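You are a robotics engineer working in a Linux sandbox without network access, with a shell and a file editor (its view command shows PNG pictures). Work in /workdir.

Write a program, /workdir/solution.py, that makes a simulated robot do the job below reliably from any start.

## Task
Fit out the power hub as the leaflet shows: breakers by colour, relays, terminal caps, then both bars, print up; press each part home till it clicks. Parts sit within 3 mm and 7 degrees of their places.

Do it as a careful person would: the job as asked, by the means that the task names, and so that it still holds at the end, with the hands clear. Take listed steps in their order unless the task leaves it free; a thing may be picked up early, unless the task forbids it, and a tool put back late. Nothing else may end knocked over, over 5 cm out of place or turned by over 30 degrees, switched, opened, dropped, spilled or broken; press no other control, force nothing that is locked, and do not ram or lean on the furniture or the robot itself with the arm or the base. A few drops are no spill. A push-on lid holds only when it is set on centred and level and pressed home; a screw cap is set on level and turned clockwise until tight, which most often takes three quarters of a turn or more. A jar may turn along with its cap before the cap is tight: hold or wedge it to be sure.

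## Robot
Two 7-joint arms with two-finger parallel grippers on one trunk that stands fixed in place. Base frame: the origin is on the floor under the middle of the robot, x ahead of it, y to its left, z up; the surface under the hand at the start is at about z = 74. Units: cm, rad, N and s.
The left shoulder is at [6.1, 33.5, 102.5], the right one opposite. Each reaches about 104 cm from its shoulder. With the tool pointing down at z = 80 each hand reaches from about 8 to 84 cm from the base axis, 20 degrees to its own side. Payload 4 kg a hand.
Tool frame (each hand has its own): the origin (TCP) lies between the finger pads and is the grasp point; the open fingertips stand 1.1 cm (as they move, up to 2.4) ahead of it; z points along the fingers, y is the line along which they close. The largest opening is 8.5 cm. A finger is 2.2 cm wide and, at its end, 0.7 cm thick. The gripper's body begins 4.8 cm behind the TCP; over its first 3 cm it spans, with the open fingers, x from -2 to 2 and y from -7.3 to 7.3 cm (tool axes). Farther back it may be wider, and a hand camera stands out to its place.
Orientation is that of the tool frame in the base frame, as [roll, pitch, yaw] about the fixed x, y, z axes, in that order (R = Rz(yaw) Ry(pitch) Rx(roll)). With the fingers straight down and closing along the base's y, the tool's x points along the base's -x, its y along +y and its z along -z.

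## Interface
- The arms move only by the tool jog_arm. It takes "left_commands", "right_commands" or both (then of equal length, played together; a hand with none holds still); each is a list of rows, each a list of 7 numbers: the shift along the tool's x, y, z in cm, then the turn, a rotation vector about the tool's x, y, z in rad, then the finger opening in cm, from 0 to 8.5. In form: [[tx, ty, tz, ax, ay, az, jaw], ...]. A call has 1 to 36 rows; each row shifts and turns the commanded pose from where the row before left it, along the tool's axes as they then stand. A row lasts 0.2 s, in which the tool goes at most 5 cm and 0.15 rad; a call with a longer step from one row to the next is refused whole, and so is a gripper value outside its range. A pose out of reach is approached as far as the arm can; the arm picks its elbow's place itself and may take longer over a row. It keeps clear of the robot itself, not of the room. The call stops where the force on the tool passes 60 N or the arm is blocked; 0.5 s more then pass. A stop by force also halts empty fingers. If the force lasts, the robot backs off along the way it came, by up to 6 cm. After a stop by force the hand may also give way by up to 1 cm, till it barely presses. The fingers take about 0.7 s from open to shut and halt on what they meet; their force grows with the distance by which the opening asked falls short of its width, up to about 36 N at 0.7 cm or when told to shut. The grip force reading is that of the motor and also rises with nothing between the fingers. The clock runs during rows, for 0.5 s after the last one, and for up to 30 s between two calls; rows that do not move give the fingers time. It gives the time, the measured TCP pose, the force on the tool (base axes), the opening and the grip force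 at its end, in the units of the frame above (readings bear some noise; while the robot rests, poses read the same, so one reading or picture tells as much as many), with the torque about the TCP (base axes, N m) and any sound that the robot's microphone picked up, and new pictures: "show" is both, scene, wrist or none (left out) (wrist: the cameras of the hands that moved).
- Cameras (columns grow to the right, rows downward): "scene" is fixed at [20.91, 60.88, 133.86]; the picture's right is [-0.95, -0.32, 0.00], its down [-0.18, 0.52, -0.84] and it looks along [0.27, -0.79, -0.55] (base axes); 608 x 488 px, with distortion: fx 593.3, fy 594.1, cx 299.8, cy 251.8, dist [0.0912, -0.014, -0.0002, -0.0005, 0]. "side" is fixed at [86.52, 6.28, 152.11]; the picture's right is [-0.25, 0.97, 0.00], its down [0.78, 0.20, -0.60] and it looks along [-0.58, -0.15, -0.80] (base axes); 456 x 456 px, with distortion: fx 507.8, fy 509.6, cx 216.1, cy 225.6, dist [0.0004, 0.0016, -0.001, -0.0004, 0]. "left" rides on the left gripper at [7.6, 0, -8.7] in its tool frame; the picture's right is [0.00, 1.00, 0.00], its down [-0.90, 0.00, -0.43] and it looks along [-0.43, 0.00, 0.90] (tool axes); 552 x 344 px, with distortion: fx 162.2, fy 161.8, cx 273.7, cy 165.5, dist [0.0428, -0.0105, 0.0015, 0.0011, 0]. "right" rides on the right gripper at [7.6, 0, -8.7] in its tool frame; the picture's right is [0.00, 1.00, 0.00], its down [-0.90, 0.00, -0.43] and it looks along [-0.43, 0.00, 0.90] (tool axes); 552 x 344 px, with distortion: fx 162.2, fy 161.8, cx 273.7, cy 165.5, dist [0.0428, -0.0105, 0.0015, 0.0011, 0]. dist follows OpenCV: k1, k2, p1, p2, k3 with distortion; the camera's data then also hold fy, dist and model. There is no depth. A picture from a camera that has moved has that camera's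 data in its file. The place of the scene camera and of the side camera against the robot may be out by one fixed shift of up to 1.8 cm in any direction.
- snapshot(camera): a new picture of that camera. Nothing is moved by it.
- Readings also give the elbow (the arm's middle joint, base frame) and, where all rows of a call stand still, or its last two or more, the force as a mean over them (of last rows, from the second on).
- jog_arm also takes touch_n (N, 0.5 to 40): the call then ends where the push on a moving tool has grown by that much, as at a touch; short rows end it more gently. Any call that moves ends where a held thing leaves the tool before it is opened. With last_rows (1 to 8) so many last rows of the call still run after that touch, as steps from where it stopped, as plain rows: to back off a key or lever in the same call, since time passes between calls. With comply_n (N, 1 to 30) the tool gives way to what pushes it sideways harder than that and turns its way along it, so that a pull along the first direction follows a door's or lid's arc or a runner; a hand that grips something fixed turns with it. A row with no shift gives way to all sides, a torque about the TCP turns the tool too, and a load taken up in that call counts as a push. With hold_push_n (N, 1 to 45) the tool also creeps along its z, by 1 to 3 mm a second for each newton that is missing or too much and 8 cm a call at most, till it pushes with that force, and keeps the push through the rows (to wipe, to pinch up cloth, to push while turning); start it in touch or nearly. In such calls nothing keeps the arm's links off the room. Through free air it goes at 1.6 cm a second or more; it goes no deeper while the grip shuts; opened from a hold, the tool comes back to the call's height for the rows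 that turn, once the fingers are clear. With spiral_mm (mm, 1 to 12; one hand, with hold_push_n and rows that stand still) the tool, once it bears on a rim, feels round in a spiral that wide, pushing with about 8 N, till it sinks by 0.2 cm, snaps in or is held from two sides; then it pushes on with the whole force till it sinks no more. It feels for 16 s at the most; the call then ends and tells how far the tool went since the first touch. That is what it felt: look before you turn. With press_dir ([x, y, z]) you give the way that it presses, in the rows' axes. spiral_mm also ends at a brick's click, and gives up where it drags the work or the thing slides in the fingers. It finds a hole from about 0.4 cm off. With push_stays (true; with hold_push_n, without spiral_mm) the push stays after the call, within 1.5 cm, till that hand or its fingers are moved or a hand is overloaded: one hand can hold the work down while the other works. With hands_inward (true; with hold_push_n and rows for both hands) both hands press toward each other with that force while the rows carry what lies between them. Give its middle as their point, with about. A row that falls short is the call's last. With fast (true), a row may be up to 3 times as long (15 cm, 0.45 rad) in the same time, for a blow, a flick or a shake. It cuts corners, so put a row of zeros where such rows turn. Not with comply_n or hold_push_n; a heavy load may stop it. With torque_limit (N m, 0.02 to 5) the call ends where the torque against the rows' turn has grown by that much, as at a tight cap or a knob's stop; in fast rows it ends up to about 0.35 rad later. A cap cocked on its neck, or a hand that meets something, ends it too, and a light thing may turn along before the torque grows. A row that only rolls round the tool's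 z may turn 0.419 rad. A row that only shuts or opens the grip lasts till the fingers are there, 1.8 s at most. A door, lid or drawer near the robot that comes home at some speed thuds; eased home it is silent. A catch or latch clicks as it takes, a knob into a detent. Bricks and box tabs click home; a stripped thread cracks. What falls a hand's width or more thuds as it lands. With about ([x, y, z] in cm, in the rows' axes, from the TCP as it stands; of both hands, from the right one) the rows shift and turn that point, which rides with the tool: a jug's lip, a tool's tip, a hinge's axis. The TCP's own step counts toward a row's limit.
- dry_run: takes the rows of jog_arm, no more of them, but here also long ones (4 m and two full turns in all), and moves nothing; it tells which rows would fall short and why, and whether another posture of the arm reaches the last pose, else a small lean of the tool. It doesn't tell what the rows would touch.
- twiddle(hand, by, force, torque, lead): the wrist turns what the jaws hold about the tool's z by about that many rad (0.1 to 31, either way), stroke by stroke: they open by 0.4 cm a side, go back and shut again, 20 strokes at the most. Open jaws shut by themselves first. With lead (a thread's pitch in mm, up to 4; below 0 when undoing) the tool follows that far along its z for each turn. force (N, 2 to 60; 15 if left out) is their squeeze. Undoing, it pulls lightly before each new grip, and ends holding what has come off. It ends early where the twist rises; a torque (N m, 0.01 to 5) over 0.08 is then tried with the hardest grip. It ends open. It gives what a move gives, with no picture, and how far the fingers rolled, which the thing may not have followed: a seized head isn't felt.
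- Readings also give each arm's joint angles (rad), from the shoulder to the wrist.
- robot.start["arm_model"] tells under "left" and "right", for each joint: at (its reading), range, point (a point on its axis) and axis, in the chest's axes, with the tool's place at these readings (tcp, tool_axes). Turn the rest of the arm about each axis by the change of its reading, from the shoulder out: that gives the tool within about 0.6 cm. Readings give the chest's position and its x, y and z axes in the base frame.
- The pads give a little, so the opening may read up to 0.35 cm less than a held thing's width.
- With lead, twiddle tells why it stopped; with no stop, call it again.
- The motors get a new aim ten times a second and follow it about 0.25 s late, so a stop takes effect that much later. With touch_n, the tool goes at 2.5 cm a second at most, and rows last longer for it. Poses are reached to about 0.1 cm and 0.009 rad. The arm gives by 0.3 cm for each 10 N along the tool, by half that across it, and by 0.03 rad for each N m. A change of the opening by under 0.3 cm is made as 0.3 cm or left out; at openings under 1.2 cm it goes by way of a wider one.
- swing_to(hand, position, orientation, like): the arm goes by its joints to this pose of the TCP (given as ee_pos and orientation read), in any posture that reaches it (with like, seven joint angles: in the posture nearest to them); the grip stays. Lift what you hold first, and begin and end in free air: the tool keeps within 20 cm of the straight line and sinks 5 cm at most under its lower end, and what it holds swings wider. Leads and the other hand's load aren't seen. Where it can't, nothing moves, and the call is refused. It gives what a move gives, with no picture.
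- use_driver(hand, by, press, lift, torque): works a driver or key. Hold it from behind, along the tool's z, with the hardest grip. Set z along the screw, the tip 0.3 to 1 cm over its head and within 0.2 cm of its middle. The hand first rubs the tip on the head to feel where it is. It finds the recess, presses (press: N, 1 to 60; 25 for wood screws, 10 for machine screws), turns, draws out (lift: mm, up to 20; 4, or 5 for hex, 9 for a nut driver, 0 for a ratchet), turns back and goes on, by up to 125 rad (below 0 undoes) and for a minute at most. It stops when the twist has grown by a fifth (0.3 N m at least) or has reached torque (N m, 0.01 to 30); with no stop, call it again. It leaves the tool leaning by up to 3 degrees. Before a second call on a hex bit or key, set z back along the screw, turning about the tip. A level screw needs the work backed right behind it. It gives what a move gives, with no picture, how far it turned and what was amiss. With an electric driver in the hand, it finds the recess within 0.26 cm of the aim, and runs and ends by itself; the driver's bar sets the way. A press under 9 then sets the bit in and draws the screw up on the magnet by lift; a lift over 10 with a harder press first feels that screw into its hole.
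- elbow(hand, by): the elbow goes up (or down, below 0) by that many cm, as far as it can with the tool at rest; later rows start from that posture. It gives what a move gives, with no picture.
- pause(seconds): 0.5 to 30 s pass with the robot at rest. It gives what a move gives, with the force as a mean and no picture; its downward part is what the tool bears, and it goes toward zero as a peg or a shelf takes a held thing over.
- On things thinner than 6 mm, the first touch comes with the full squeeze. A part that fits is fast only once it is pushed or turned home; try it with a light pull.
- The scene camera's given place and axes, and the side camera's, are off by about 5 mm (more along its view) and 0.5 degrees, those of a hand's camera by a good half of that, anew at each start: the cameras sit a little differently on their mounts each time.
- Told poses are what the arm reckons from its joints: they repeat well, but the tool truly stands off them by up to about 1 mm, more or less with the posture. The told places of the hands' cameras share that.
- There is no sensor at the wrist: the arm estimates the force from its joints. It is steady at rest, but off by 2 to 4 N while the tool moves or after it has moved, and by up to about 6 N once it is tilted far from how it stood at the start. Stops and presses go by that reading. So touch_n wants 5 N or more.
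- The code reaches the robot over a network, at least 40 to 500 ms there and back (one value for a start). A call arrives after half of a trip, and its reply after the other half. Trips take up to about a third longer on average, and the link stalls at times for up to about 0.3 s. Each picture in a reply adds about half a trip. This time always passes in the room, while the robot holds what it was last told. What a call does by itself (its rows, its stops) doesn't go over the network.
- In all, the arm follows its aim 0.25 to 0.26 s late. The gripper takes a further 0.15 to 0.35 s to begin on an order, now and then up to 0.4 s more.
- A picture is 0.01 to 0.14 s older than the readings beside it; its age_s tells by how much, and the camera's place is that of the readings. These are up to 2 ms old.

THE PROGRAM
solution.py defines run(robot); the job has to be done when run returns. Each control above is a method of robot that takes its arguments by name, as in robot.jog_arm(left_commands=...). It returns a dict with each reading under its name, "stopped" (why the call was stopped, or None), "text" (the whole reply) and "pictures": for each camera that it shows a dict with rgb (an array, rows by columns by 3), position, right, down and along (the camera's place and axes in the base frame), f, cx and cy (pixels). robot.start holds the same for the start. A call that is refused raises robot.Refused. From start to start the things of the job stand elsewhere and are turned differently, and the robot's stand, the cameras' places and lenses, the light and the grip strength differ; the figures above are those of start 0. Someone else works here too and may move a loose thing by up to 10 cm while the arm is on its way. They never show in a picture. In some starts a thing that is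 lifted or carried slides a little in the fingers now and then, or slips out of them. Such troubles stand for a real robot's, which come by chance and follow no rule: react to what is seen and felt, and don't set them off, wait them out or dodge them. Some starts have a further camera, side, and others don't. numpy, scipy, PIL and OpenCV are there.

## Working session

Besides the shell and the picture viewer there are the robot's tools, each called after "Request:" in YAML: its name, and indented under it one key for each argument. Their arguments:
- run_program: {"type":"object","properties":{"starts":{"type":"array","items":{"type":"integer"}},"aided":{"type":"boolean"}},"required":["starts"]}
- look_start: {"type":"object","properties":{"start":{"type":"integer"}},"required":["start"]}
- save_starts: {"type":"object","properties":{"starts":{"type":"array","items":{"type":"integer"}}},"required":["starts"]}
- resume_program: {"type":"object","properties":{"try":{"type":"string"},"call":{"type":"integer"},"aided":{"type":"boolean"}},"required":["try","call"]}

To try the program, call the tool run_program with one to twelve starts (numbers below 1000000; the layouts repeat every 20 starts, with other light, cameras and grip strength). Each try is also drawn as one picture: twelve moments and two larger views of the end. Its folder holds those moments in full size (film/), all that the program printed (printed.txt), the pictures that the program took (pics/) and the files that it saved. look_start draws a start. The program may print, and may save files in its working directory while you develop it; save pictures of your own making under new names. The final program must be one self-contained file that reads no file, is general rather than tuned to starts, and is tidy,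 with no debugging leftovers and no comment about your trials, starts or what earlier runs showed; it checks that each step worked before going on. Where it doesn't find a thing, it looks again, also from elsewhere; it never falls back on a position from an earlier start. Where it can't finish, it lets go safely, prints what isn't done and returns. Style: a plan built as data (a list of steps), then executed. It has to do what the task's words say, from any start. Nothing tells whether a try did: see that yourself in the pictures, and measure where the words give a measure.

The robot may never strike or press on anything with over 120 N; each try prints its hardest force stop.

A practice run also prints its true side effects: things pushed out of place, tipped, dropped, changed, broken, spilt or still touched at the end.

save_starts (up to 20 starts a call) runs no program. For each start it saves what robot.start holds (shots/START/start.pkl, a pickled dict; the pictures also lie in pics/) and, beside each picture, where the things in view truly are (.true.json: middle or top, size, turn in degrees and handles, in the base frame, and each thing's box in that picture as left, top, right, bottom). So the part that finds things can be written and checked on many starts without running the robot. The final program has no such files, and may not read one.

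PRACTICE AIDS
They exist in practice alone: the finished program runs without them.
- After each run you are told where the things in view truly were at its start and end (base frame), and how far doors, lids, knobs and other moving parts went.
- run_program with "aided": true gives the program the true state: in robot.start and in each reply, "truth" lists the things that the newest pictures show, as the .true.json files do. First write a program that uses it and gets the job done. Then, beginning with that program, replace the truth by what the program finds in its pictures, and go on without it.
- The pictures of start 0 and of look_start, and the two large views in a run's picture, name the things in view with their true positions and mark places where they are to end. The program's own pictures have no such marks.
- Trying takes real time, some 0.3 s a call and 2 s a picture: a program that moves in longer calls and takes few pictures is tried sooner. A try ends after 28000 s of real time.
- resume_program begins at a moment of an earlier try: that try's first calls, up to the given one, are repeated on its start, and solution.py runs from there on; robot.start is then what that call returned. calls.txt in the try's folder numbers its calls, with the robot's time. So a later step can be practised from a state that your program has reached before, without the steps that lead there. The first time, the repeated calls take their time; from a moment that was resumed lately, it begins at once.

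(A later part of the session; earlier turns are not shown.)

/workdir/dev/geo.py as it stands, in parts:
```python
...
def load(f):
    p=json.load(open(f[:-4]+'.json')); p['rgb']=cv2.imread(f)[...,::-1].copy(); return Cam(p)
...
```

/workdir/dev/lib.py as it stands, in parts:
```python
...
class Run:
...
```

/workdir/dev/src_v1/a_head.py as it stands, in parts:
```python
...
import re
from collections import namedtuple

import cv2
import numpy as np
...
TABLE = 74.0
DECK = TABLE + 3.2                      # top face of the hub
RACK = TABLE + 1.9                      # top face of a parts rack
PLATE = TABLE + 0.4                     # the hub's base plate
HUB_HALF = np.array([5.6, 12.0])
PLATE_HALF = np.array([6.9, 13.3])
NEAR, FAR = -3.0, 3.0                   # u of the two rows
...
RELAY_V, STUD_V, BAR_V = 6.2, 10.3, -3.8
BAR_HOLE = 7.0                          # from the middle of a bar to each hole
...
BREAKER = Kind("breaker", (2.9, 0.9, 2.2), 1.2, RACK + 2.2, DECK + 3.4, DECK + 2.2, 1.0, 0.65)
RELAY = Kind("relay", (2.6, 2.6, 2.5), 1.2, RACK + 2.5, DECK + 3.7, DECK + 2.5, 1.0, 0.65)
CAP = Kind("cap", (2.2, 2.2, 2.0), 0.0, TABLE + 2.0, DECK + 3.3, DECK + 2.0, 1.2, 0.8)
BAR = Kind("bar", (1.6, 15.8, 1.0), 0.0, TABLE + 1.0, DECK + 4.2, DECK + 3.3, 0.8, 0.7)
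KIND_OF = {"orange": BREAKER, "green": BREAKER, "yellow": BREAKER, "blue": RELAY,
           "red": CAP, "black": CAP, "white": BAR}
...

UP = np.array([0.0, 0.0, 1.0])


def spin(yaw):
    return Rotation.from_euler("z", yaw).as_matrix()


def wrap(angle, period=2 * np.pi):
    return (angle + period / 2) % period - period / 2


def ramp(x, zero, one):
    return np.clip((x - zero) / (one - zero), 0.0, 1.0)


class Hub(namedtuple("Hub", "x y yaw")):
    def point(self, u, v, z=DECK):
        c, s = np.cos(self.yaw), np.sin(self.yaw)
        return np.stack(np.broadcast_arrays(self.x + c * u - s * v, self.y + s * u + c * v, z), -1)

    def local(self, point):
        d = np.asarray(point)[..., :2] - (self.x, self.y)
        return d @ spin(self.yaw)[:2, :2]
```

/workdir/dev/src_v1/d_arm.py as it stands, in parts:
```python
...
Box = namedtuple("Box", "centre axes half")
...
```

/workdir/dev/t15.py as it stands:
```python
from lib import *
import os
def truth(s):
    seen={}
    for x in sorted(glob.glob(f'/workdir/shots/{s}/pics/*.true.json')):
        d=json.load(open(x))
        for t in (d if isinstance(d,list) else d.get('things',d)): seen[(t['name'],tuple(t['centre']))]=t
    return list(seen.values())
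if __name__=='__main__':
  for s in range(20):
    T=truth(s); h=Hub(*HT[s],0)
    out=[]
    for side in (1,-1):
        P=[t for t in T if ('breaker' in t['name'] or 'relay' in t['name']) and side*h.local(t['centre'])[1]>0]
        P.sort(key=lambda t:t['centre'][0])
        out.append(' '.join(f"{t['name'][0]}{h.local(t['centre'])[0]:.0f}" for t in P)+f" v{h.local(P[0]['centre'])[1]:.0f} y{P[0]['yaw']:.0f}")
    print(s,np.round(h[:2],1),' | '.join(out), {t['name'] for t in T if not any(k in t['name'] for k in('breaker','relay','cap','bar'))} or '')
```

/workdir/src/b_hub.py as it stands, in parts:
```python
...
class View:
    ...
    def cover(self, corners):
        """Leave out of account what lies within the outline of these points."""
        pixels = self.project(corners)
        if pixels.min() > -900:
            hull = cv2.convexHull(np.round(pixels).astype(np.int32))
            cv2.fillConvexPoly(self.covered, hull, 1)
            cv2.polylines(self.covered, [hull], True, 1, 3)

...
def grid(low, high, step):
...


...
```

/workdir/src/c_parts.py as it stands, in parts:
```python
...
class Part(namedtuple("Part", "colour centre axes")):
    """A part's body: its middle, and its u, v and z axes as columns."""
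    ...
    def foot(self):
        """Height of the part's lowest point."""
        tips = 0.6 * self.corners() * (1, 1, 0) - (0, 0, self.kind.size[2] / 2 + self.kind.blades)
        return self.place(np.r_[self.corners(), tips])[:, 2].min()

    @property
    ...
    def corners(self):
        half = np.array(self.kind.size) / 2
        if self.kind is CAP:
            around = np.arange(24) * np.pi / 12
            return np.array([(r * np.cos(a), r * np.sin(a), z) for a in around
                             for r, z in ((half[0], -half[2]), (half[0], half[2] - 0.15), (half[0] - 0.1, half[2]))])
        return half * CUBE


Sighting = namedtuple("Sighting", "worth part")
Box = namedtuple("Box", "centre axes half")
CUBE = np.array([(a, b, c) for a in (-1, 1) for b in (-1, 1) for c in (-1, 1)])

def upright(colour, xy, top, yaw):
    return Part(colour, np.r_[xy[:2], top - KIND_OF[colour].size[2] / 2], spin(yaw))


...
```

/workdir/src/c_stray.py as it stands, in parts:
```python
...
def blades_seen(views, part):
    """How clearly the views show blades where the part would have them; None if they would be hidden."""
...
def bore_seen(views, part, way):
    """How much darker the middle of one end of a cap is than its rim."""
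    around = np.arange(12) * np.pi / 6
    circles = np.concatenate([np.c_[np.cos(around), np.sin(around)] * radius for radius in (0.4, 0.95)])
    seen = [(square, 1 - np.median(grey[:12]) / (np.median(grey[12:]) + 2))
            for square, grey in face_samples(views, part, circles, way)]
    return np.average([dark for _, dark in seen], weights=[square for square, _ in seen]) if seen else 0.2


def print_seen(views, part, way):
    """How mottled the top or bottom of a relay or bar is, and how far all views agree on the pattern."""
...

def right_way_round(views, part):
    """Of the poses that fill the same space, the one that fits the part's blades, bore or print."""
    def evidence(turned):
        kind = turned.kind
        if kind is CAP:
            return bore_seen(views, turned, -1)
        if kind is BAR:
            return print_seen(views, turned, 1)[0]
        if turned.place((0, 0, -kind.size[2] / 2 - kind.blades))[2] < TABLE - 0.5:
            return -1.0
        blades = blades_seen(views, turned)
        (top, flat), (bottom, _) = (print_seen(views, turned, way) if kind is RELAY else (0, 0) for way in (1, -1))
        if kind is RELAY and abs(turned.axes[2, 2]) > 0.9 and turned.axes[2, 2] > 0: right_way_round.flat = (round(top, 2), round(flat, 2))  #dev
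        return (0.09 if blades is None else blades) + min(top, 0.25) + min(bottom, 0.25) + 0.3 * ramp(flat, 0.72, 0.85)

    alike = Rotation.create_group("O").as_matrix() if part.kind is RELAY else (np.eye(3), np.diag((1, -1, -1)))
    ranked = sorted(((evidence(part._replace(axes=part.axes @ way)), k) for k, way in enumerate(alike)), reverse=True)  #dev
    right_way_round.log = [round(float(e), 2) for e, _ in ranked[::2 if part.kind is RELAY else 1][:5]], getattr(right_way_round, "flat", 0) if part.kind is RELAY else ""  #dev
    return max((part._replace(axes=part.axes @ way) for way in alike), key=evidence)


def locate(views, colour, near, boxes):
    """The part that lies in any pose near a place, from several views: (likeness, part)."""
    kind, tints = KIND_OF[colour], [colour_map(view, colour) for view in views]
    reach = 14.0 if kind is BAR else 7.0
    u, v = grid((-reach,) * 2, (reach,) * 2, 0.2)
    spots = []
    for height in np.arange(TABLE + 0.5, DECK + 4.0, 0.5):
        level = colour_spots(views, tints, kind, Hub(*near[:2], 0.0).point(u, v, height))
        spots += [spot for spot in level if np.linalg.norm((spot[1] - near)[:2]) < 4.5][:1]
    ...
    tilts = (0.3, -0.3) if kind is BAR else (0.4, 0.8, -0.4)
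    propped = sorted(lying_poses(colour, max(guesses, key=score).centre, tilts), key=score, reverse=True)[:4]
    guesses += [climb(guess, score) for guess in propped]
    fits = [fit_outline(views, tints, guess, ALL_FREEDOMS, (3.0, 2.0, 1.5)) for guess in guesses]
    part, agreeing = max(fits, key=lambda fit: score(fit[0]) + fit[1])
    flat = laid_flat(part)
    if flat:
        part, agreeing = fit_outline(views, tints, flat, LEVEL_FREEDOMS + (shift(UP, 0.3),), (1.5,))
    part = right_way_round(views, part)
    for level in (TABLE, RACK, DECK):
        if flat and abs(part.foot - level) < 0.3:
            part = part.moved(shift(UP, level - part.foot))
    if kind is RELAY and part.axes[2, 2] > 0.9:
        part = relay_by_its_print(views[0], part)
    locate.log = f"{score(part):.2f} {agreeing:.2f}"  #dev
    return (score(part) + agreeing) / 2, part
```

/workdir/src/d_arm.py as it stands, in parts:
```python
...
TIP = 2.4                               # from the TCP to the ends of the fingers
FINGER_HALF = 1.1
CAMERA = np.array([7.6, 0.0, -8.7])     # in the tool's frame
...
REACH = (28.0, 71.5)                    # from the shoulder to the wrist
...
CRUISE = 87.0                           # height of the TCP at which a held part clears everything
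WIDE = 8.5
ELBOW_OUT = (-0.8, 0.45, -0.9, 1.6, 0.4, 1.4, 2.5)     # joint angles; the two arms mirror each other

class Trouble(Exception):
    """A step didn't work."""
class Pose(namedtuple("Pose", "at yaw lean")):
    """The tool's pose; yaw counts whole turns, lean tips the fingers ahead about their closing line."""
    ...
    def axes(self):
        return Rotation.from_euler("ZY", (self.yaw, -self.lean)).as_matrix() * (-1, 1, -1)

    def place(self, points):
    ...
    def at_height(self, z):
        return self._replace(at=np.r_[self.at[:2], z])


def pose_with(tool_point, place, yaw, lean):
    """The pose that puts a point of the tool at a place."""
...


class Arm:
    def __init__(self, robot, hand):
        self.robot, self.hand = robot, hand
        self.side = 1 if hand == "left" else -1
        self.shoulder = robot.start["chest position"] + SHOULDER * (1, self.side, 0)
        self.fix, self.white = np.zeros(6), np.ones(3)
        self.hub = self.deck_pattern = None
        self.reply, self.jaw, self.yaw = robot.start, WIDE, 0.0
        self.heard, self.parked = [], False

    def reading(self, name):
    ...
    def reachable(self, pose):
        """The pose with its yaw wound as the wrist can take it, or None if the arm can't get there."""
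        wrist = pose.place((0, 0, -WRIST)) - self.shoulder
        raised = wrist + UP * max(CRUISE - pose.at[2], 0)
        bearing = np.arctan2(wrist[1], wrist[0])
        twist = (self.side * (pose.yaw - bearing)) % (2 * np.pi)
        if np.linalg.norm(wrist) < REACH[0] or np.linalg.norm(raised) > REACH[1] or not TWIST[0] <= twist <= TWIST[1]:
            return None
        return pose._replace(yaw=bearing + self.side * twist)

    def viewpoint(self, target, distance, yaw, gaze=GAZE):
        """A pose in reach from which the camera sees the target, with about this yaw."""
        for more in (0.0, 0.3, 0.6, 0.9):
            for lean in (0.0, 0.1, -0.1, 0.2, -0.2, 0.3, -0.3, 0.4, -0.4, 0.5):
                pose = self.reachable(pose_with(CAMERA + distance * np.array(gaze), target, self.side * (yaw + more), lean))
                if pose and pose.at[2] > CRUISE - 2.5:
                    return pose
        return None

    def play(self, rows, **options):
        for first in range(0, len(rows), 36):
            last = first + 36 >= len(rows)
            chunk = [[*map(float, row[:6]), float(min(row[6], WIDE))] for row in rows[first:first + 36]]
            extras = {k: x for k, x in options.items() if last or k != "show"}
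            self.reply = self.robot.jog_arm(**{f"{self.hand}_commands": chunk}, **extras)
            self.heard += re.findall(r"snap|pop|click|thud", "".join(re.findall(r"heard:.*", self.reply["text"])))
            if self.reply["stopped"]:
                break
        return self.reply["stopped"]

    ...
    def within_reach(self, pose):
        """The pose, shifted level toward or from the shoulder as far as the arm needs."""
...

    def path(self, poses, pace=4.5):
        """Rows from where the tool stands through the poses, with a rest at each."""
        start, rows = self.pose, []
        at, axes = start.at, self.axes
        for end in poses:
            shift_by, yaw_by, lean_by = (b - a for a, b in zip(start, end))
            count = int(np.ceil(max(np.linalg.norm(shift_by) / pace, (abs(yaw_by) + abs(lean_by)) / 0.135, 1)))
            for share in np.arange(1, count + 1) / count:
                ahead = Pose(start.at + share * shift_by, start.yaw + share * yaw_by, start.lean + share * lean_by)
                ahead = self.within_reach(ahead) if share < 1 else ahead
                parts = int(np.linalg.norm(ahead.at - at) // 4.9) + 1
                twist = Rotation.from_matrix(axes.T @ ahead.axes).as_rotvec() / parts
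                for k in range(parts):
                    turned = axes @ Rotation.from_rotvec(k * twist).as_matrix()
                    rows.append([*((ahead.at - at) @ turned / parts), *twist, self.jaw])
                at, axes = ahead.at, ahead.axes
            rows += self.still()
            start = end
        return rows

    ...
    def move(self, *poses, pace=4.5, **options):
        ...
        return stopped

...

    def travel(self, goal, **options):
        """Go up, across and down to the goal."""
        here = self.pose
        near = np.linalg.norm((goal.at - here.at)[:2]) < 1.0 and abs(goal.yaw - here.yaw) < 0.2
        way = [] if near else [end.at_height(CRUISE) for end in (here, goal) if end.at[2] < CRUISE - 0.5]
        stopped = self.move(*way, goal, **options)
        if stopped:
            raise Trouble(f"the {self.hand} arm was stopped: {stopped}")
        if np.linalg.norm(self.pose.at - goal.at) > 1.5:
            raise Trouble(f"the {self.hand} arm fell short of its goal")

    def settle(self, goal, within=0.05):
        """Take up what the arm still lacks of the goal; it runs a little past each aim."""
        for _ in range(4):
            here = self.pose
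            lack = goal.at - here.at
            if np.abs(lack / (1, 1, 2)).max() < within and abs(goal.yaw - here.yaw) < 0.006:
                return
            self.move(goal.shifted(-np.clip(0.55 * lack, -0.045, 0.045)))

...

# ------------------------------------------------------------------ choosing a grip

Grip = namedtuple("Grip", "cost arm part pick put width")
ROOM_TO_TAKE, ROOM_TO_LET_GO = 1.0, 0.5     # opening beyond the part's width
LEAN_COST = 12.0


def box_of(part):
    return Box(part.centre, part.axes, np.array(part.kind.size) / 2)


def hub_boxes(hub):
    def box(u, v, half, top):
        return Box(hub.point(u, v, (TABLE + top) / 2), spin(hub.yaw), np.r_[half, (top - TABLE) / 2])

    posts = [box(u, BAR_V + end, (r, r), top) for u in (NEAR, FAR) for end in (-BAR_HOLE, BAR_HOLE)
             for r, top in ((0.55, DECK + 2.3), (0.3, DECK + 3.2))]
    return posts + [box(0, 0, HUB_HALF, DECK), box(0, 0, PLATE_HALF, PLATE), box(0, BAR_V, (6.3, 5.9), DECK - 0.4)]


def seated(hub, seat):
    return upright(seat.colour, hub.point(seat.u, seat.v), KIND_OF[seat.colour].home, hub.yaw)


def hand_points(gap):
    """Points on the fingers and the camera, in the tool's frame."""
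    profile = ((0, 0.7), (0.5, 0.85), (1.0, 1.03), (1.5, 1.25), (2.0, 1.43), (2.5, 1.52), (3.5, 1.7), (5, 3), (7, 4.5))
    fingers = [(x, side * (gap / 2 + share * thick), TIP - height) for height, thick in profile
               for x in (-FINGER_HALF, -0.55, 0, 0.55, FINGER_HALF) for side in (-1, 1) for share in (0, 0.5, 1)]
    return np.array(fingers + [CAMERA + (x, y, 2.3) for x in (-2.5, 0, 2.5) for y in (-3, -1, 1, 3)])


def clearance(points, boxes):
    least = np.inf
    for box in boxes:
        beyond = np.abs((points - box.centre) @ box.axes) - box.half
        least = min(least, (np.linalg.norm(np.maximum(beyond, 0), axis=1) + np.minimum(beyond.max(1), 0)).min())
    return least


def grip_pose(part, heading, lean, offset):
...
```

View /workdir/start0/pics/000_scene.png

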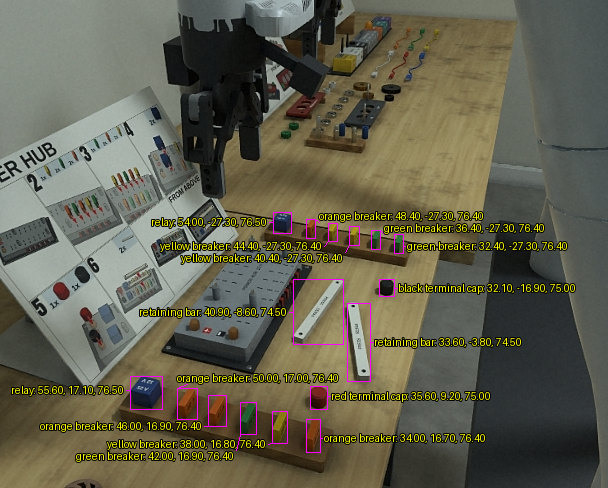

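```bash
cd /workdir; grep -h "^DRY" runs/013_start101/log.txt | cut -c1-900; grep -A8 "white" runs/01[012]_start15/log.txt | grep -v "^.*loose" | cut -c1-200 | head -24; cat runs/01[012]_*/log.txt | grep "grip gap" | awk '{printf "%.2f\n",$3}' | sort -n | uniq -c | awk '{printf "%s:%s ",$2,$1}'; python3 - <<'E'
import pickle
s=pickle.load(open('/workdir/shots/0/start.pkl','rb'))
print([j['range'] for j in (s['arm_model']['left']['joints'] if 'joints' in s['arm_model']['left'] else s['arm_model']['left'])])
E
```

```text
DRY {'stopped': None, 'text': "left hand would fall short: row 3 (row 3: the arm would meet the robot's body; short by 61.4 cm and 0.0 rad; no clear posture reaches the last pose from here; it does with the tool turned by [-0.14, -0.087, 0.209] rad about the base axes)", 'left hand would fall short': "row 3 (row 3: the arm would meet the robot's body; short by 61.4 cm and 0.0 rad; no clear posture reaches the last pose from here; it does with the tool turned by [-0.14, -0.087, 0.209] rad about the base axes)", 'truth': [{'name': 'relay', 'centre': [56.0, 19.3, 76.5], 'size': [2.6, 2.6, 3.7], 'yaw': -24.0, 'tilt': 0, 'foot_top_z': [74.7, 78.4]}, {'name': 'relay', 'centre': [55.9, -19.2, 76.5], 'size': [2.6, 2.6, 3.7], 'yaw': 7.0, 'tilt': 0, 'foot_top_z': [74.7, 78.4]}, {'name': 'orange breaker', 'centre': [47.3, 23.2, 76.4], 'size': [0.9, 2.9, 3.4], 'yaw': -24.0, 'tilt': 0, 'foot_top_z': 
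DRY {'stopped': None, 'text': 'every row is in reach', 'every row is in reach': '', 'truth': [{'name': 'relay', 'centre': [56.0, 19.3, 76.5], 'size': [2.6, 2.6, 3.7], 'yaw': -24.0, 'tilt': 0, 'foot_top_z': [74.7, 78.4]}, {'name': 'relay', 'centre': [55.9, -19.2, 76.5], 'size': [2.6, 2.6, 3.7], 'yaw': 7.0, 'tilt': 0, 'foot_top_z': [74.7, 78.4]}, {'name': 'orange breaker', 'centre': [47.3, 23.2, 76.4], 'size': [0.9, 2.9, 3.4], 'yaw': -24.0, 'tilt': 0, 'foot_top_z': [74.7, 78.1]}, {'name': 'green breaker', 'centre': [38.4, -21.2, 76.4], 'size': [0.9, 2.9, 3.4], 'yaw': 7.0, 'tilt': 0, 'foot_top_z': [74.7, 78.1]}, {'name': 'orange breaker', 'centre': [36.3, 28.1, 76.4], 'size': [0.9, 2.9, 3.4], 'yaw': -24.0, 'tilt': 0, 'foot_top_z': [74.7, 78.1]}, {'name': 'yellow breaker', 'centre': [46.3, -20.3, 76.4], 'size': [0.9, 2.9, 3.4], 'yaw': 7.0, 'tilt': 0, 'foot_top_z': [74.7, 78.1]}, {'name': 'gr
== Seat(colour='white', u=3.0, v=-3.8)
  look left 0.95 moved [-0.02  0.04  0.  ] -0.1 at [35.6   3.37 74.5 ] yaw 22.3
  grip gap 1.6 off [-0.04 -0.04 -0.01] F [-0.13 -1.99 -1.07] lean -0.0 yaw 1.96>1.57 cost 2.1
  held 0.96 shift [ 0.03  0.05 -0.  ] turn [ 0.    -0.004  0.   ] marks 5/5 [-0.04  0.04] -0.001
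  lead (0, 0) lag 0.00 off [ 0.08 -0.04] F [-0.08 -0.9  -2.67]
  press 0.09/5 0.07/13 0.06/20 -0.03/26 ['snap']  lean -0.00 off [-0.05 -0.02]
== Seat(colour='white', u=-3.0, v=-3.8)
  look left 0.90 moved [-0.22  0.03  0.  ] -0.7 at [43.12  9.59 74.5 ] yaw 10.1
  grip gap 1.83 off [0.06 0.04 0.01] F [ 0.64 -0.45 -0.62] lean -0.0 yaw 1.75>1.57 cost 3.3
    MOVED 268 retaining bar [43.2, 9.6, 76.8] -80.0 tilt 23 tcp [42.63 12.58 78.66]
    MOVED 269 retaining bar [49.6, 0.2, 82.1] -90.0 tilt 23 tcp [49.57  3.26 83.94]
  held 0.40 shift [ 0.01 -0.04 -0.01] turn [ 0.    -0.016 -0.003] marks 6/6 [-0.01  0.04] 0.000
    SLID 270 green breaker [-2.38  0.04  3.9 ] tilt 0 yaw -90.0
    MOVED 270 retaining bar [49.5, 0.3, 81.6] -90.0 tilt 23 tcp [49.52  3.34 83.39]
    SLID 272 green breaker [ 0.02 -0.15 -1.18] tilt 0 yaw -90.0
0.00:8 0.08:1 0.86:4 0.87:22 0.88:38 0.89:20 0.90:9 0.91:22 0.92:51 0.93:57 0.94:11 1.58:2 1.59:12 1.60:17 1.61:6 1.83:1 2.15:7 2.16:5 2.18:6 2.20:17 2.21:3 2.58:2 2.59:12 2.60:23 2.61:4 Traceback (most recent call last):
  File "<stdin>", line 3, in <module>
TypeError: string indices must be integers, not 'str'
```

```bash
cd /workdir/dev; python3 - <<'E'
from t15 import *
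for s in range(20):
    for t in truth(s):
        if t['tilt']: print(s,t)
print([ (t['name'],t['centre'],t['yaw']) for t in truth(15) if 'bar' in t['name'] or 'cap' in t['name']])
import glob
d=glob.glob('../runs/01[012]_start15')[0]; R=Run(d); print(d)
for n in range(262,272):
    name,k,r=R.L[n]
    print(n,name,{a:(len(b) if 'commands' in a else b) for a,b in k.items()},r['left_ee_pos'],r['left_finger_gap'],r['left_contact_force'],[(t['centre'],t['yaw'],t['tilt']) for t in r.get('truth',[]) if 'bar' in t['name'] and t['centre'][2]<79.9])
s=pickle.load(open('/workdir/shots/0/start.pkl','rb')); print(str(s['arm_model']['left'])[:900])
E
```

```text
15 {'name': 'retaining bar', 'centre': [43.3, 9.6, 74.8], 'size': [15.8, 1.6, 1.0], 'yaw': -80.0, 'tilt': 25, 'foot_top_z': [74.0, 75.6], 'box': [135, 230, 211, 266]}
[('black terminal cap', [36.5, -10.0, 75.0], -179.0), ('retaining bar', [35.7, 3.3, 74.5], -68.0), ('red terminal cap', [38.1, 13.8, 75.0], 83.0), ('retaining bar', [43.3, 9.6, 74.8], -80.0)]
../runs/010_start15
262 jog_arm {'left_commands': 5} [55.43, 0.24, 84.97] 0.0 [1.4, 0.6, -1.5] [([43.3, 9.6, 74.8], -80.0, 25)]
263 jog_arm {'left_commands': 10, 'show': 'wrist'} [42.63, 12.65, 81.22] 2.61 [1.1, -0.5, -1.7] [([43.3, 9.6, 74.8], -80.0, 25)]
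264 jog_arm {'left_commands': 2} [42.65, 12.53, 78.91] 2.61 [0.8, -0.8, -2.3] [([43.3, 9.6, 74.8], -80.0, 25)]
265 jog_arm {'left_commands': 5, 'touch_n': 10} [42.47, 12.56, 76.56] 2.61 [0.5, -0.8, -1.4] [([43.3, 9.6, 74.8], -80.0, 25)]
266 jog_arm {'left_commands': 2} [42.62, 12.57, 76.6] 2.61 [0.7, -0.6, -0.7] [([43.3, 9.6, 74.8], -80.0, 25)]
267 jog_arm {'left_commands': 2} [42.65, 12.58, 76.61] 1.83 [0.7, -0.5, -0.4] [([43.2, 9.6, 74.8], -80.0, 23)]
268 jog_arm {'left_commands': 4} [42.63, 12.58, 78.66] 1.83 [0.7, 0.2, -3.2] [([43.2, 9.6, 76.8], -80.0, 23)]
269 jog_arm {'left_commands': 9, 'show': 'wrist'} [49.57, 3.26, 83.94] 1.83 [-2.9, -1.1, -2.1] []
270 jog_arm {'left_commands': 2} [49.52, 3.34, 83.39] 1.83 [-2.1, -1.7, -3.0] []
271 jog_arm {'left_commands': 2} [49.45, 3.4, 83.28] 1.83 [-1.9, -1.6, -2.2] []
{'at': [0.20874, 0.37263, -0.47002, 1.37672, 0.1672, 1.43257, 2.4672], 'range': [[-3.05433, 3.05433], [-2.19911, 2.19911], [-3.05433, 3.05433], [0.03491, 2.53073], [-3.05433, 3.05433], [-2.04204, 2.04204], [-3.05433, 3.05433]], 'point': [[6.0, 33.0, -12.84], [6.11, 33.53, 0.0], [13.74, 32.56, 19.59], [20.85, 30.48, 39.29], [36.59, 17.09, 36.51], [44.78, 10.53, 35.04], [44.75, 10.53, 18.29]], 'axis': [[0.0, 0.0, -1.0], [0.2072, 0.9783, 0.0], [0.3561, -0.0754, 0.9314], [0.5974, 0.7848, -0.1648], [0.7738, -0.6181, -0.1388], [0.6241, 0.7813, -0.0001], [-0.0008, 0.0005, -1.0]], 'slides': [False, False, False, False, False, False, False], 'tcp': [44.74, 10.53, 4.09], 'tool_axes': [[-1.0, -0.0004, 0.0008], [-0.0004, 1.0, 0.0005], [-0.0008, 0.0005, -1.0]]}
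```

```bash
cd /workdir; grep -c "NO CLICK" runs/01[012]_*/log.txt | grep -v ":0"; grep -n -B7 -A3 "pop" runs/01[12]_*/log.txt | grep -v "loose\|MOVED\|SLID" | cut -c1-170 | sed 's/runs.//; s/.log.txt//' | head -40; cat runs/012_*/log.txt | grep "  press" | awk '{for(i=2;i<=NF;i++) if($i ~ /\//) l=$i; print l}' | awk -F/ '{h[sprintf("%.1f",$1)]++; f[int($2/5)*5]++} END{for(k in h) printf "h%s:%d ",k,h[k]; print ""; for(k in f) printf "F%s:%d ",k,f[k]}'; python3 -c "import scipy,cv2,numpy;print(scipy.__version__,cv2.__version__,numpy.__version__)"
```

```text
runs/012_start10/log.txt:1
h-0.0:106 h-0.1:30 h0.7:1 h0.0:27 h0.1:4 h0.3:1 
F0:2 F5:14 F10:44 F15:58 F20:24 F25:13 F30:11 F35:2 F50:1 1.16.1 4.12.0 2.3.5
```

```bash
cd /workdir; python3 - <<'E'
import re
s=open('src/d_arm.py').read()
head,_=s.split('# ------------------------------------------------------------------ choosing a grip')

head=head.replace('''WIDE = 8.5
''','''EASY_LEAN = 0.5                         # beyond it, the wrist may meet its limits
WIDE = 8.5
''')
head=head.replace('''        return Rotation.from_euler("ZY", (self.yaw, -self.lean)).as_matrix() * (-1, 1, -1)
''','''        c, s = np.cos(self.lean), np.sin(self.lean)
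        return spin(self.yaw) @ np.array([(-c, 0, s), (0, 1, 0), (-s, 0, -c)])
''')
head=head.replace('''class Arm:
''','''def hand_points(opening, closed):
    """Points on the hand, in the tool's frame, with the space that the fingers sweep in closing."""
    profile = ((0, 0.7), (0.5, 0.85), (1.0, 1.03), (1.5, 1.25), (2.0, 1.43), (2.5, 1.52), (3.5, 1.7), (5, 3), (7, 4.5))
    fingers = [(x, side * y, TIP - height) for height, thick in profile for side in (-1, 1)
               for x in np.linspace(-FINGER_HALF, FINGER_HALF, 5) for y in np.linspace(closed / 2, opening / 2 + thick, 4)]
    camera = [CAMERA + (x, y, 2.3) for x in (-2.5, 0, 2.5) for y in (-3, -1, 1, 3)]
    wrist = [(radius * np.cos(a), radius * np.sin(a), -back) for a in AROUND
             for back, radius in ((6, 3.5), (9, 4.5), (12, 4.5), (16, 6), (21, 6), (26, 7.5))]
    return np.array(fingers + camera + wrist)


def clearance(points, boxes):
    """How far the points stay from the boxes; below 0 if one lies inside."""
    least = np.inf
    for box in boxes:
        beyond = np.abs((points - box.centre) @ box.axes) - box.half
        least = min(least, (np.linalg.norm(np.maximum(beyond, 0), axis=1) + np.minimum(beyond.max(1), 0)).min())
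    return least


class Arm:
''')
head=head.replace('''        self.heard, self.parked = [], False
''','''        self.heard, self.parked, self.tried = [], False, {}
''')
head=head.replace('''        raised = wrist + UP * max(CRUISE - pose.at[2], 0)
''','''        reach = np.linalg.norm([wrist, wrist + UP * max(CRUISE - pose.at[2], 0)], axis=1)
''')
head=head.replace('''        if np.linalg.norm(wrist) < REACH[0] or np.linalg.norm(raised) > REACH[1] or not''','''        if reach.min() < REACH[0] or reach.max() > REACH[1] or not''')
a=head.index('    def viewpoint'); b=head.index('    def play')
head=head[:a]+'''    def manages(self, pose):
        """Whether the joints allow a pose that is in reach."""
        if abs(pose.lean) < EASY_LEAN + 0.01:
            return True
        key = (*np.round(pose.at / 2), round(pose.yaw, 1), round(pose.lean, 2))
        if key not in self.tried:
            rows = np.array(self.path(self.way_to(pose), pace=25.0, turn_pace=0.45)).tolist()
            self.tried[key] = "fall short" not in self.robot.dry_run(**{f"{self.hand}_commands": rows})["text"]
        return self.tried[key]

    def viewpoint(self, target, distance, yaw, gaze, obstacles):
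        """A pose in reach from which the camera sees the target, with about this yaw."""
        hand = hand_points(self.jaw, 0.0)
        for more in np.arange(0.0, 3.1, 0.3):
            for lean in (0.0, 0.1, -0.1, 0.2, -0.2, 0.3, -0.3, 0.4, -0.4, 0.5):
                pose = self.reachable(pose_with(CAMERA + distance * np.array(gaze), target, self.side * (yaw + more), lean))
                if pose and pose.at[2] > CRUISE - 2.5 and clearance(pose.place(hand), obstacles) > 1.0:
                    return pose
        return None

'''+head[b:]
head=head.replace('''    def path(self, poses, pace=4.5):''','''    def path(self, poses, pace=4.5, turn_pace=0.135):''')
head=head.replace('(abs(yaw_by) + abs(lean_by)) / 0.135','(abs(yaw_by) + abs(lean_by)) / turn_pace')
head=head.replace('''// 4.9) + 1''','''// max(pace, 4.9)) + 1''')
a=head.index('    def travel'); b=head.index('    def settle')
head=head[:a]+'''    def way_to(self, goal):
        """Poses that lead up, across with the hand nearly upright, and down to the goal."""
        def away_from(end):
            raised = end.at_height(max(end.at[2], CRUISE))
            righted = self.within_reach(raised._replace(lean=np.clip(end.lean, -0.3, 0.3)))
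            return [raised] * int(end.at[2] < CRUISE - 0.5) + [righted] * int(abs(end.lean) > EASY_LEAN + 0.05)

        here = self.pose
        if np.linalg.norm((goal.at - here.at)[:2]) < 1.0 and abs(goal.yaw - here.yaw) + abs(goal.lean - here.lean) < 0.3:
            return [goal]
        return away_from(here) + away_from(goal)[::-1] + [goal]

    def travel(self, goal, **options):
        stopped = self.move(*self.way_to(goal), **options)
        if stopped:
            raise Trouble(f"the {self.hand} arm was stopped: {stopped}")
        if np.linalg.norm(self.pose.at - goal.at) > 1.5:
            raise Trouble(f"the {self.hand} arm fell short of its goal")

'''+head[b:]
tail='''# ------------------------------------------------------------------ choosing a grip

Grip = namedtuple("Grip", "cost arm part pick put goal opening")
ROOM_TO_TAKE, ROOM_TO_LET_GO = 1.0, 0.5     # opening beyond the part's width
LEANS = sorted(np.arange(-22, 14) / 20, key=abs)
LEAN_COST = 6.0


def box_of(part):
    return Box(part.centre, part.axes, np.array(part.kind.size) / 2)


def hub_boxes(hub):
    def box(u, v, half, top):
        return Box(hub.point(u, v, (TABLE + top) / 2), spin(hub.yaw), np.r_[half, (top - TABLE) / 2])

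    posts = [box(u, BAR_V + end, (r, r), top) for u in (NEAR, FAR) for end in (-BAR_HOLE, BAR_HOLE)
             for r, top in ((0.55, DECK + 2.3), (0.3, DECK + 3.2))]
    studs = [box(u, STUD_V, (0.5, 0.5), DECK + 1.3) for u in (NEAR, FAR)]
    return posts + studs + [box(0, 0, HUB_HALF, DECK), box(0, 0, PLATE_HALF, PLATE), box(0, BAR_V, (6.3, 5.9), DECK - 0.4)]


def surroundings(hub):
    """The table, the leaflet that leans behind the hub, and the bench to either side."""
    level = spin(hub.yaw)
    slant = level @ Rotation.from_euler("y", 0.5).as_matrix()
    return [Box(hub.point(0, 0, TABLE - 5), level, np.array([99, 99, 5])),
            Box(hub.point(10, 0, TABLE) + slant @ (5, 0, 16), slant, np.array([5, 24, 16])),
            Box(hub.point(0, 52, TABLE), level, np.array([40, 8, 12])),
            Box(hub.point(0, -52, TABLE), level, np.array([40, 8, 12]))]


def seated(hub, seat):
    return upright(seat.colour, hub.point(seat.u, seat.v), KIND_OF[seat.colour].home, hub.yaw)


def led_in(hub, seat):
    """The part as deep in its seat as it is led, in each way round that fits."""
    kind = KIND_OF[seat.colour]
    return [upright(seat.colour, hub.point(seat.u, seat.v), kind.mouth - kind.enter, hub.yaw + by)
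            for by in (AROUND if kind is CAP else (0, np.pi))]


def resting_poses(hub, part, ups, obstacles):
    """The part at the freest places before the hub, turned every way, with one of these of its sides up."""
    poses = []
    for up in ups:
        for yaw in AROUND:
            turned = Part(part.colour, np.zeros(3), spin(yaw) @ turn_onto(np.array(up, float), UP))
            body = turned.place(np.linspace(-1, 1, 9)[:, None] * (0, part.kind.size[1] / 2, 0))
            for side in (1, -1):
                places = hub.point(*grid((-21, 0), (-12, 12), 3), TABLE + 0.1 - turned.foot).reshape(-1, 3)
                places = places if side > 0 else hub.point(*(hub.local(places) * (1, -1)).T, places[:, 2])
                room, place = max(((clearance(body + place, obstacles), place) for place in places), key=lambda x: x[0])
                if room > 2.5:
                    poses.append(turned._replace(centre=place))
    return poses


def in_hand(part, pose):
    """The part in the tool's frame, once the fingers have centred and squared it."""
    axes = pose.axes.T @ part.axes
    if part.kind is CAP:
        axes = axes @ spin(np.arctan2(axes[1, 1], axes[1, 0]))
    line = axes[:, np.abs(axes[1, :2]).argmax()]
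    square = turn_onto(line, np.array([0, np.sign(line[1]), 0]))
    return Part(part.colour, (part.centre - pose.at) @ pose.axes * (1, 0, 1), square @ axes)


def carried(held, pose):
    return Part(held.colour, pose.place(held.centre), pose.axes @ held.axes)


def width_of(held):
    return held.kind.size[np.abs(held.axes[1]).argmax()]


def bite(part, pose):
    """How far the fingertips reach below the part's highest corner."""
    return part.place(part.corners())[:, 2].max() - pose.place((0, 0, TIP))[2] + FINGER_HALF * abs(np.sin(pose.lean))


def pad_area(held):
    """How much of the part's side the finger pads cover."""
    half = np.array(held.kind.size) / 2 * (np.abs(held.axes[1]) < 0.5) * ((1, 0.45, 1) if held.kind is CAP else 1)
    x, _, z = held.place(np.stack(grid((-0.95,) * 3, (0.95,) * 3, 0.19), -1).reshape(-1, 3) * half).T
    return 4 * half[half > 0].prod() * np.mean((np.abs(x) < FINGER_HALF) & (z < TIP))


def turned_for(held, goal):
    """The yaw and lean that turn the held part as the goal is, or None if the fingers wouldn't be level."""
    axes = goal.axes @ held.axes.T
    yaw = np.arctan2(-axes[0, 1], axes[1, 1])
    lean = np.arctan2(axes[:, 2] @ spin(yaw)[:, 0], -axes[2, 2])
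    return (yaw, lean) if abs(axes[2, 1]) < 0.1 and min(LEANS) <= lean <= max(LEANS) else None


def headings(part):
    """The yaws at which level fingers close on two opposite sides of the part."""
    if part.kind is not CAP:
        lines = [line for line in part.axes.T[:1 if part.kind is BAR else 2] if abs(line[2]) < 0.72]
    elif abs(part.axes[2, 2]) < 0.995:
        lines = [np.cross(part.axes[:, 2], UP)]
    else:
        return AROUND
    return [np.arctan2(line[1], line[0]) + way * np.pi / 2 for line in lines for way in (1, -1)]


def picks(part, heading, lean):
    """Poses with the fingers round the part, each with what it costs to hold it so."""
    kind, held = part.kind, in_hand(part, Pose(part.centre, heading, lean))
    awkward = 6.0 * (kind is BREAKER and width_of(held) > 2) + 25 * (1 - abs(held.axes[1] @ (part.axes.T @ spin(heading)[:, 1])))
    if part.axes[2, 2] > 0.9:
        height = kind.size[2] / 2 - kind.bite + FINGER_HALF * abs(held.axes[0, 2])
        for offset in (0, 1.5, -1.5, 3, -3, 4.5, -4.5, 6, -6) if kind is BAR else (0,):
            yield awkward + 0.4 * abs(offset), pose_with((0, 0, TIP), part.place((0, offset, height)), heading, lean)
        return
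    for height in part.foot + FINGER_HALF * abs(np.sin(lean)) + np.array([0.2, 0.6, 1.1, 1.7]):
        for offset in (0, 0.45, -0.45, 0.9, -0.9):
            pose = pose_with((0, 0, TIP), np.r_[part.centre[:2], height] + offset * spin(heading)[:, 0], heading, lean)
            area = pad_area(in_hand(part, pose))
            if area > 0.4:
                yield awkward + 4 * ramp(area, 1.6, 0.4), pose


def stance_cost(arm, pose, opening, width, obstacles):
    """How little the arm likes a pose, for tight room, twist and reach; inf if the hand doesn't fit there."""
    near = [box for box in obstacles if np.linalg.norm(box.centre - pose.at) < 14 + 12 * abs(pose.lean) + box.half.max()]
    room = clearance(pose.place(hand_points(round(opening, 1), width)), near)
    across = max(-arm.side * pose.at[1], 0)
    return np.inf if room < -0.05 else 5 * ramp(room, 0.7, 0.0) + 0.2 * abs(pose.yaw) + 0.008 * across ** 2


def grips(arm, part, goals, obstacles):
    """For each of the goals to which the arm can bring the part, the best way to do so."""
    best, known = {}, {}

    def cost_at(pose, opening, width):
        key = tuple(np.round([*pose.at, pose.yaw, pose.lean, opening], 2))
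        if key not in known:
            known[key] = stance_cost(arm, pose, opening, width, obstacles)
        return known[key]

    def beats(cost, index):
        return cost < (best[index].cost if index in best else np.inf)

    for lean in (lean for lean in LEANS if abs(lean) <= EASY_LEAN or not part.stands):
        for heading in headings(part):
            square = Pose(part.centre, heading, lean)
            held = in_hand(part, square)
            turns = [(index, turned_for(held, goal)) for index, goal in enumerate(goals)]
            turns = [(index, turned, LEAN_COST * (abs(lean) + abs(turned[1]))) for index, turned in turns if turned]
            if not any(beats(leaning, index) for index, _, leaning in turns):
                continue
            width = width_of(held)
            opening = np.ptp(part.place(part.corners()) @ square.axes[:, 1]) + ROOM_TO_TAKE
            for cost, pick in picks(part, heading, lean):
                pick = arm.reachable(pick)
                if not pick:
                    continue
                cost += cost_at(pick, opening, width) + (1.5 if arm.parked else 0.3 * abs(pick.yaw - arm.yaw))
                for index, turned, leaning in turns:
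                    put = beats(cost + leaning, index) and arm.reachable(
                        pose_with(in_hand(part, pick).centre, goals[index].centre, *turned))
                    total = cost + leaning + cost_at(put, width + ROOM_TO_LET_GO, width) if put else np.inf
                    if beats(total, index) and arm.manages(pick) and arm.manages(put):
                        best[index] = Grip(total, arm, part, pick, put, goals[index], opening)
    return list(best.values())


def leading_pose(pose, held, goal):
    """The tool's pose near the given one that has the held part upright, with its foot at the goal's."""
    part, kind = carried(held, pose), held.kind
    yaw = pose.yaw + (0.0 if kind is CAP else wrap(goal.yaw - part.yaw, np.pi))
    lean = pose.lean + np.arcsin(part.axes[:, 2] @ spin(pose.yaw)[:, 0])
    foot = (0, 0, -kind.size[2] / 2 - kind.blades)
    return pose_with(held.place(foot), goal.place(foot), yaw, lean)
'''
head=head.replace('def hand_points','@lru_cache\ndef hand_points')
open('src/d_arm.py','w').write(head+tail)

s=open('src/a_head.py').read()
s=s.replace('from collections import namedtuple\n','from collections import namedtuple\nfrom functools import lru_cache\n')
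s=s.replace('''    return Rotation.from_euler("z", yaw).as_matrix()
''','''    c, s = np.cos(yaw), np.sin(yaw)
    return np.array([(c, -s, 0), (s, c, 0), (0, 0, 1)])


def turn_onto(a, b):
    """The least turn that brings one unit vector onto another."""
    return Rotation.from_rotvec(np.cross(a, b) / np.sinc(np.arccos(np.clip(a @ b, -1, 1)) / np.pi)).as_matrix()
''')
s=s.replace('''UP = np.array([0.0, 0.0, 1.0])
''','''UP = np.array([0.0, 0.0, 1.0])
AROUND = np.arange(12) * np.pi / 6
''')
open('src/a_head.py','w').write(s)
s=open('src/c_stray.py').read()
s=s.replace('''    around = np.arange(12) * np.pi / 6
    circles = np.concatenate([np.c_[np.cos(around), np.sin(around)]''','''    circles = np.concatenate([np.c_[np.cos(AROUND), np.sin(AROUND)]''')
open('src/c_stray.py','w').write(s)
E
cd dev; python3 t13.py blue 2>&1 | cut -c1-150
```

```text
103.4 blu 0.62 0.63 [0.08 0.01 0.05] tilt 180/180 ([0.52, 0.51, 0.33, 0.31, 0.28], 0) 1.6s 
103.5 blu 0.72 0.54 [ 0.19 -0.11 -0.16] tilt 80/90 ([0.42, 0.35, 0.18, 0.17, 0.17], 0) 1.6s BAD
106.3 blu 0.84 0.88 [-0.01 -0.03 -0.08] tilt 0/0 ([0.65, 0.65, 0.42, 0.41, 0.15], (np.float64(0.33), np.float64(0.82))) 1.5s 
106.4 blu 0.83 0.67 [ 0.05 -0.02 -0.01] tilt 93/90 ([0.71, 0.64, 0.47, 0.46, 0.2], (np.float64(0.04), np.float64(0.3))) 1.6s 
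108.3 blu 0.74 0.78 [-0.06 -0.02  0.  ] tilt 90/90 ([0.53, 0.43, 0.32, 0.31, 0.18], (np.float64(0.04), np.float64(0.3))) 1.4s 
108.4 blu 0.89 0.68 [0.07 0.06 0.  ] tilt 90/90 ([0.53, 0.51, 0.39, 0.35, 0.18], (np.float64(0.02), np.float64(0.34))) 1.7s 
111.5 blu 0.84 0.65 [ 0.07 -0.02  1.11] tilt 180/0 ([0.42, 0.41, 0.41, 0.37, 0.14], (np.float64(0.26), np.float64(0.72))) 1.6s BAD
111.6 blu 0.86 0.59 [ 0.1  -0.01 -0.05] tilt 0/0 ([0.54, 0.54, 0.42, 0.38, 0.13], (np.float64(0.24), np.float64(0.78))) 1.7s 
113.2 blu 0.76 0.59 [0.02 0.05 0.  ] tilt 90/90 ([0.56, 0.28, 0.25, 0.23, 0.18], (np.float64(0.24), np.float64(0.78))) 1.4s 
113.3 blu 0.83 0.59 [ 0.08 -0.02  0.  ] tilt 90/90 ([0.73, 0.54, 0.52, 0.52, 0.28], (np.float64(0.12), np.float64(0.7))) 1.6s 
116.4 blu 0.84 0.65 [ 0.01 -0.02  0.  ] tilt 90/90 ([0.63, 0.63, 0.52, 0.48, 0.38], (np.float64(0.04), np.float64(0.51))) 1.5s 
118.3 blu 0.78 0.65 [0.06 0.   0.  ] tilt 90/90 ([0.68, 0.65, 0.5, 0.49, 0.18], (np.float64(0.04), np.float64(0.51))) 1.5s 
118.4 blu 0.76 0.61 [-0.03 -0.    0.  ] tilt 90/90 ([0.63, 0.59, 0.51, 0.5, 0.18], (np.float64(0.04), np.float64(0.51))) 1.4s 
```

```bash
cd /workdir; python3 - <<'E'
s=open('src/d_arm.py').read()
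a=s.index('def clearance'); b=s.index('class Arm')
cl=s[a:b]; s=s[:a]+s[b:]
open('src/d_arm.py','w').write(s)
s=open('src/c_parts.py').read()
s=s.replace('def upright(',cl+'def upright(')
s=s.replace('''        tips = 0.6 * self.corners() * (1, 1, 0) - (0, 0, self.kind.size[2] / 2 + self.kind.blades)
        return self.place(np.r_[self.corners(), tips])[:, 2].min()
''','''        return self.place(np.r_[self.corners(), self.blade_tips()])[:, 2].min()
''')
s=s.replace('''        return half * CUBE
''','''        return half * CUBE

    def blade_tips(self):
        return 0.6 * self.corners() * (1, 1, 0) - (0, 0, self.kind.size[2] / 2 + self.kind.blades)
''')
open('src/c_parts.py','w').write(s)
s=open('src/c_stray.py').read()
a=s.index('def right_way_round'); b=s.index('def locate')
s=s[:a]+'''def right_way_round(views, part, boxes):
    """Of the poses that fill the same space, the one that fits the part's blades, bore or print."""
    def evidence(turned):
        kind = turned.kind
        if kind is CAP:
            return bore_seen(views, turned, -1)
        if kind is BAR:
            return print_seen(views, turned, 1)[0]
        if turned.foot < TABLE - 0.5:
            return -1.0
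        plugged = turned.axes[2, 2] > 0.95 and clearance(turned.place(turned.blade_tips()), boxes) < -0.3
        borne = plugged or min(abs(turned.foot - level) for level in (TABLE, RACK, DECK)) < 0.35
        blades = None if plugged else blades_seen(views, turned)
        (top, flat), (bottom, _) = (print_seen(views, turned, way) if kind is RELAY else (0, 0) for way in (1, -1))
        printed = min(top, 0.25) + min(bottom, 0.25) + 0.3 * ramp(flat, 0.62, 0.8) * ramp(top, 0.12, 0.2)
        return (0.09 if blades is None else blades) + printed + 0.1 * borne

    alike = Rotation.create_group("O").as_matrix() if part.kind is RELAY else (np.eye(3), np.diag((1, -1, -1)))
    ranked = sorted(((evidence(part._replace(axes=part.axes @ way)), k) for k, way in enumerate(alike)), reverse=True)  #dev
    right_way_round.log = [round(float(e), 2) for e, _ in ranked[::4 if part.kind is RELAY else 1][:3]]  #dev
    return max((part._replace(axes=part.axes @ way) for way in alike), key=evidence)


'''+s[b:]
s=s.replace('part = right_way_round(views, part)','part = right_way_round(views, part, boxes)')
open('src/c_stray.py','w').write(s)
E
cd dev; python3 t13.py blue,orange,green,yellow 2>&1 | cut -c1-150
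```

```text
103.0 yel 0.84 0.77 [ 0.02 -0.03  0.05] tilt 90/90 [0.38, 0.11] 2.0s 
103.1 yel 0.74 0.76 [ 0.04 -0.07 -0.  ] tilt 90/90 [0.35, 0.11] 2.3s 
103.2 gre 0.90 0.75 [0.05 0.01 0.05] tilt 90/90 [0.44, 0.16] 2.4s 
103.3 ora 0.82 0.77 [0.02 0.01 0.05] tilt 90/90 [0.43, 0.14] 2.4s 
103.4 blu 0.62 0.62 [0.08 0.01 0.05] tilt 180/180 [0.63, 0.43, 0.39] 1.5s 
103.5 blu 0.70 0.67 [ 0.01 -0.08  0.  ] tilt 90/90 [0.64, 0.43, 0.25] 1.5s 
106.0 ora 0.62 0.83 [-0.04  0.03  0.  ] tilt 180/180 [0.27, 0.19] 2.1s 
106.1 yel 0.87 0.92 [-0.04  0.06  0.05] tilt 90/90 [0.33, 0.11] 2.1s 
106.2 gre 0.88 0.89 [-0.02 -0.03  0.05] tilt 90/90 [0.34, 0.13] 2.1s 
106.3 blu 0.84 0.88 [-0.02 -0.02 -0.08] tilt 0/0 [0.81, 0.52, 0.25] 1.5s 
106.4 blu 0.83 0.67 [ 0.05 -0.02 -0.01] tilt 93/90 [0.81, 0.57, 0.27] 1.6s 
108.0 yel 0.88 0.82 [-0.01  0.06  0.05] tilt 90/90 [0.27, 0.12] 2.4s 
108.1 gre 0.79 0.72 [ 0.06  0.06 -0.08] tilt 0/0 [0.19, 0.12] 2.2s 
108.2 ora 0.66 0.72 [ 0.04  0.06 -0.01] tilt 90/92 [0.44, 0.15] 2.2s 
108.3 blu 0.74 0.79 [-0.06 -0.02  0.  ] tilt 90/90 [0.62, 0.42, 0.28] 1.4s 
108.4 blu 0.89 0.69 [0.07 0.06 0.  ] tilt 90/90 [0.63, 0.49, 0.28] 1.6s 
111.0 gre 0.81 0.63 [ 0.06  0.08 -0.04] tilt 0/0 [0.19, 0.13] 2.2s 
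111.1 yel 0.78 0.69 [-0.06  0.01  0.05] tilt 90/90 [0.52, 0.19] 2.4s 
111.2 gre 0.90 0.79 [0.03 0.04 0.05] tilt 90/90 [0.37, 0.1] 2.2s 
111.3 gre 0.85 0.68 [ 0.02  0.08 -0.07] tilt 114/116 [0.32, 0.03] 2.4s 
111.4 ora 0.80 0.79 [-0.06  0.01  0.05] tilt 90/90 [0.36, 0.11] 2.2s 
111.5 blu 0.83 0.65 [ 0.07 -0.02  0.15] tilt 0/0 [0.67, 0.42, 0.14] 1.4s 
111.6 blu 0.86 0.58 [ 0.1  -0.01 -0.05] tilt 0/0 [0.77, 0.42, 0.13] 1.6s 
113.0 ora 0.84 0.84 [ 0.03 -0.02  0.05] tilt 90/90 [0.43, 0.11] 2.5s 
113.1 yel 0.86 0.91 [ 0.01  0.   -0.05] tilt 0/0 [0.19, 0.12] 2.2s 
113.2 blu 0.76 0.60 [0.03 0.05 0.  ] tilt 90/90 [0.66, 0.35, 0.28] 1.4s 
113.3 blu 0.83 0.57 [ 0.08 -0.02  0.  ] tilt 90/90 [0.83, 0.62, 0.38] 1.5s 
116.0 ora 0.87 0.89 [-0.01  0.    0.05] tilt 90/90 [0.51, 0.2] 2.3s 
116.1 gre 0.88 0.79 [ 0.1   0.04 -0.14] tilt 112/118 [0.24, 0.11] 2.2s 
116.2 green NONE
116.3 ora 0.79 0.82 [ 0.08 -0.02  0.05] tilt 90/90 [0.54, 0.12] 2.2s 
116.4 blu 0.85 0.65 [ 0.01 -0.02  0.  ] tilt 90/90 [0.73, 0.61, 0.48] 1.5s 
118.0 yel 0.87 0.79 [ 0.04 -0.05 -0.  ] tilt 90/89 [0.47, 0.11] 2.3s 
118.1 gre 0.90 0.71 [-0.01 -0.02  0.  ] tilt 80/82 [0.37, 0.22] 2.5s 
118.2 ora 0.82 0.85 [ 0.01 -0.05  0.05] tilt 90/90 [0.45, 0.17] 2.4s 
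118.3 blu 0.78 0.66 [0.06 0.   0.  ] tilt 90/90 [0.78, 0.59, 0.28] 1.5s 
118.4 blu 0.76 0.60 [-0.01 -0.01  0.  ] tilt 90/90 [0.74, 0.61, 0.29] 1.5s 
```

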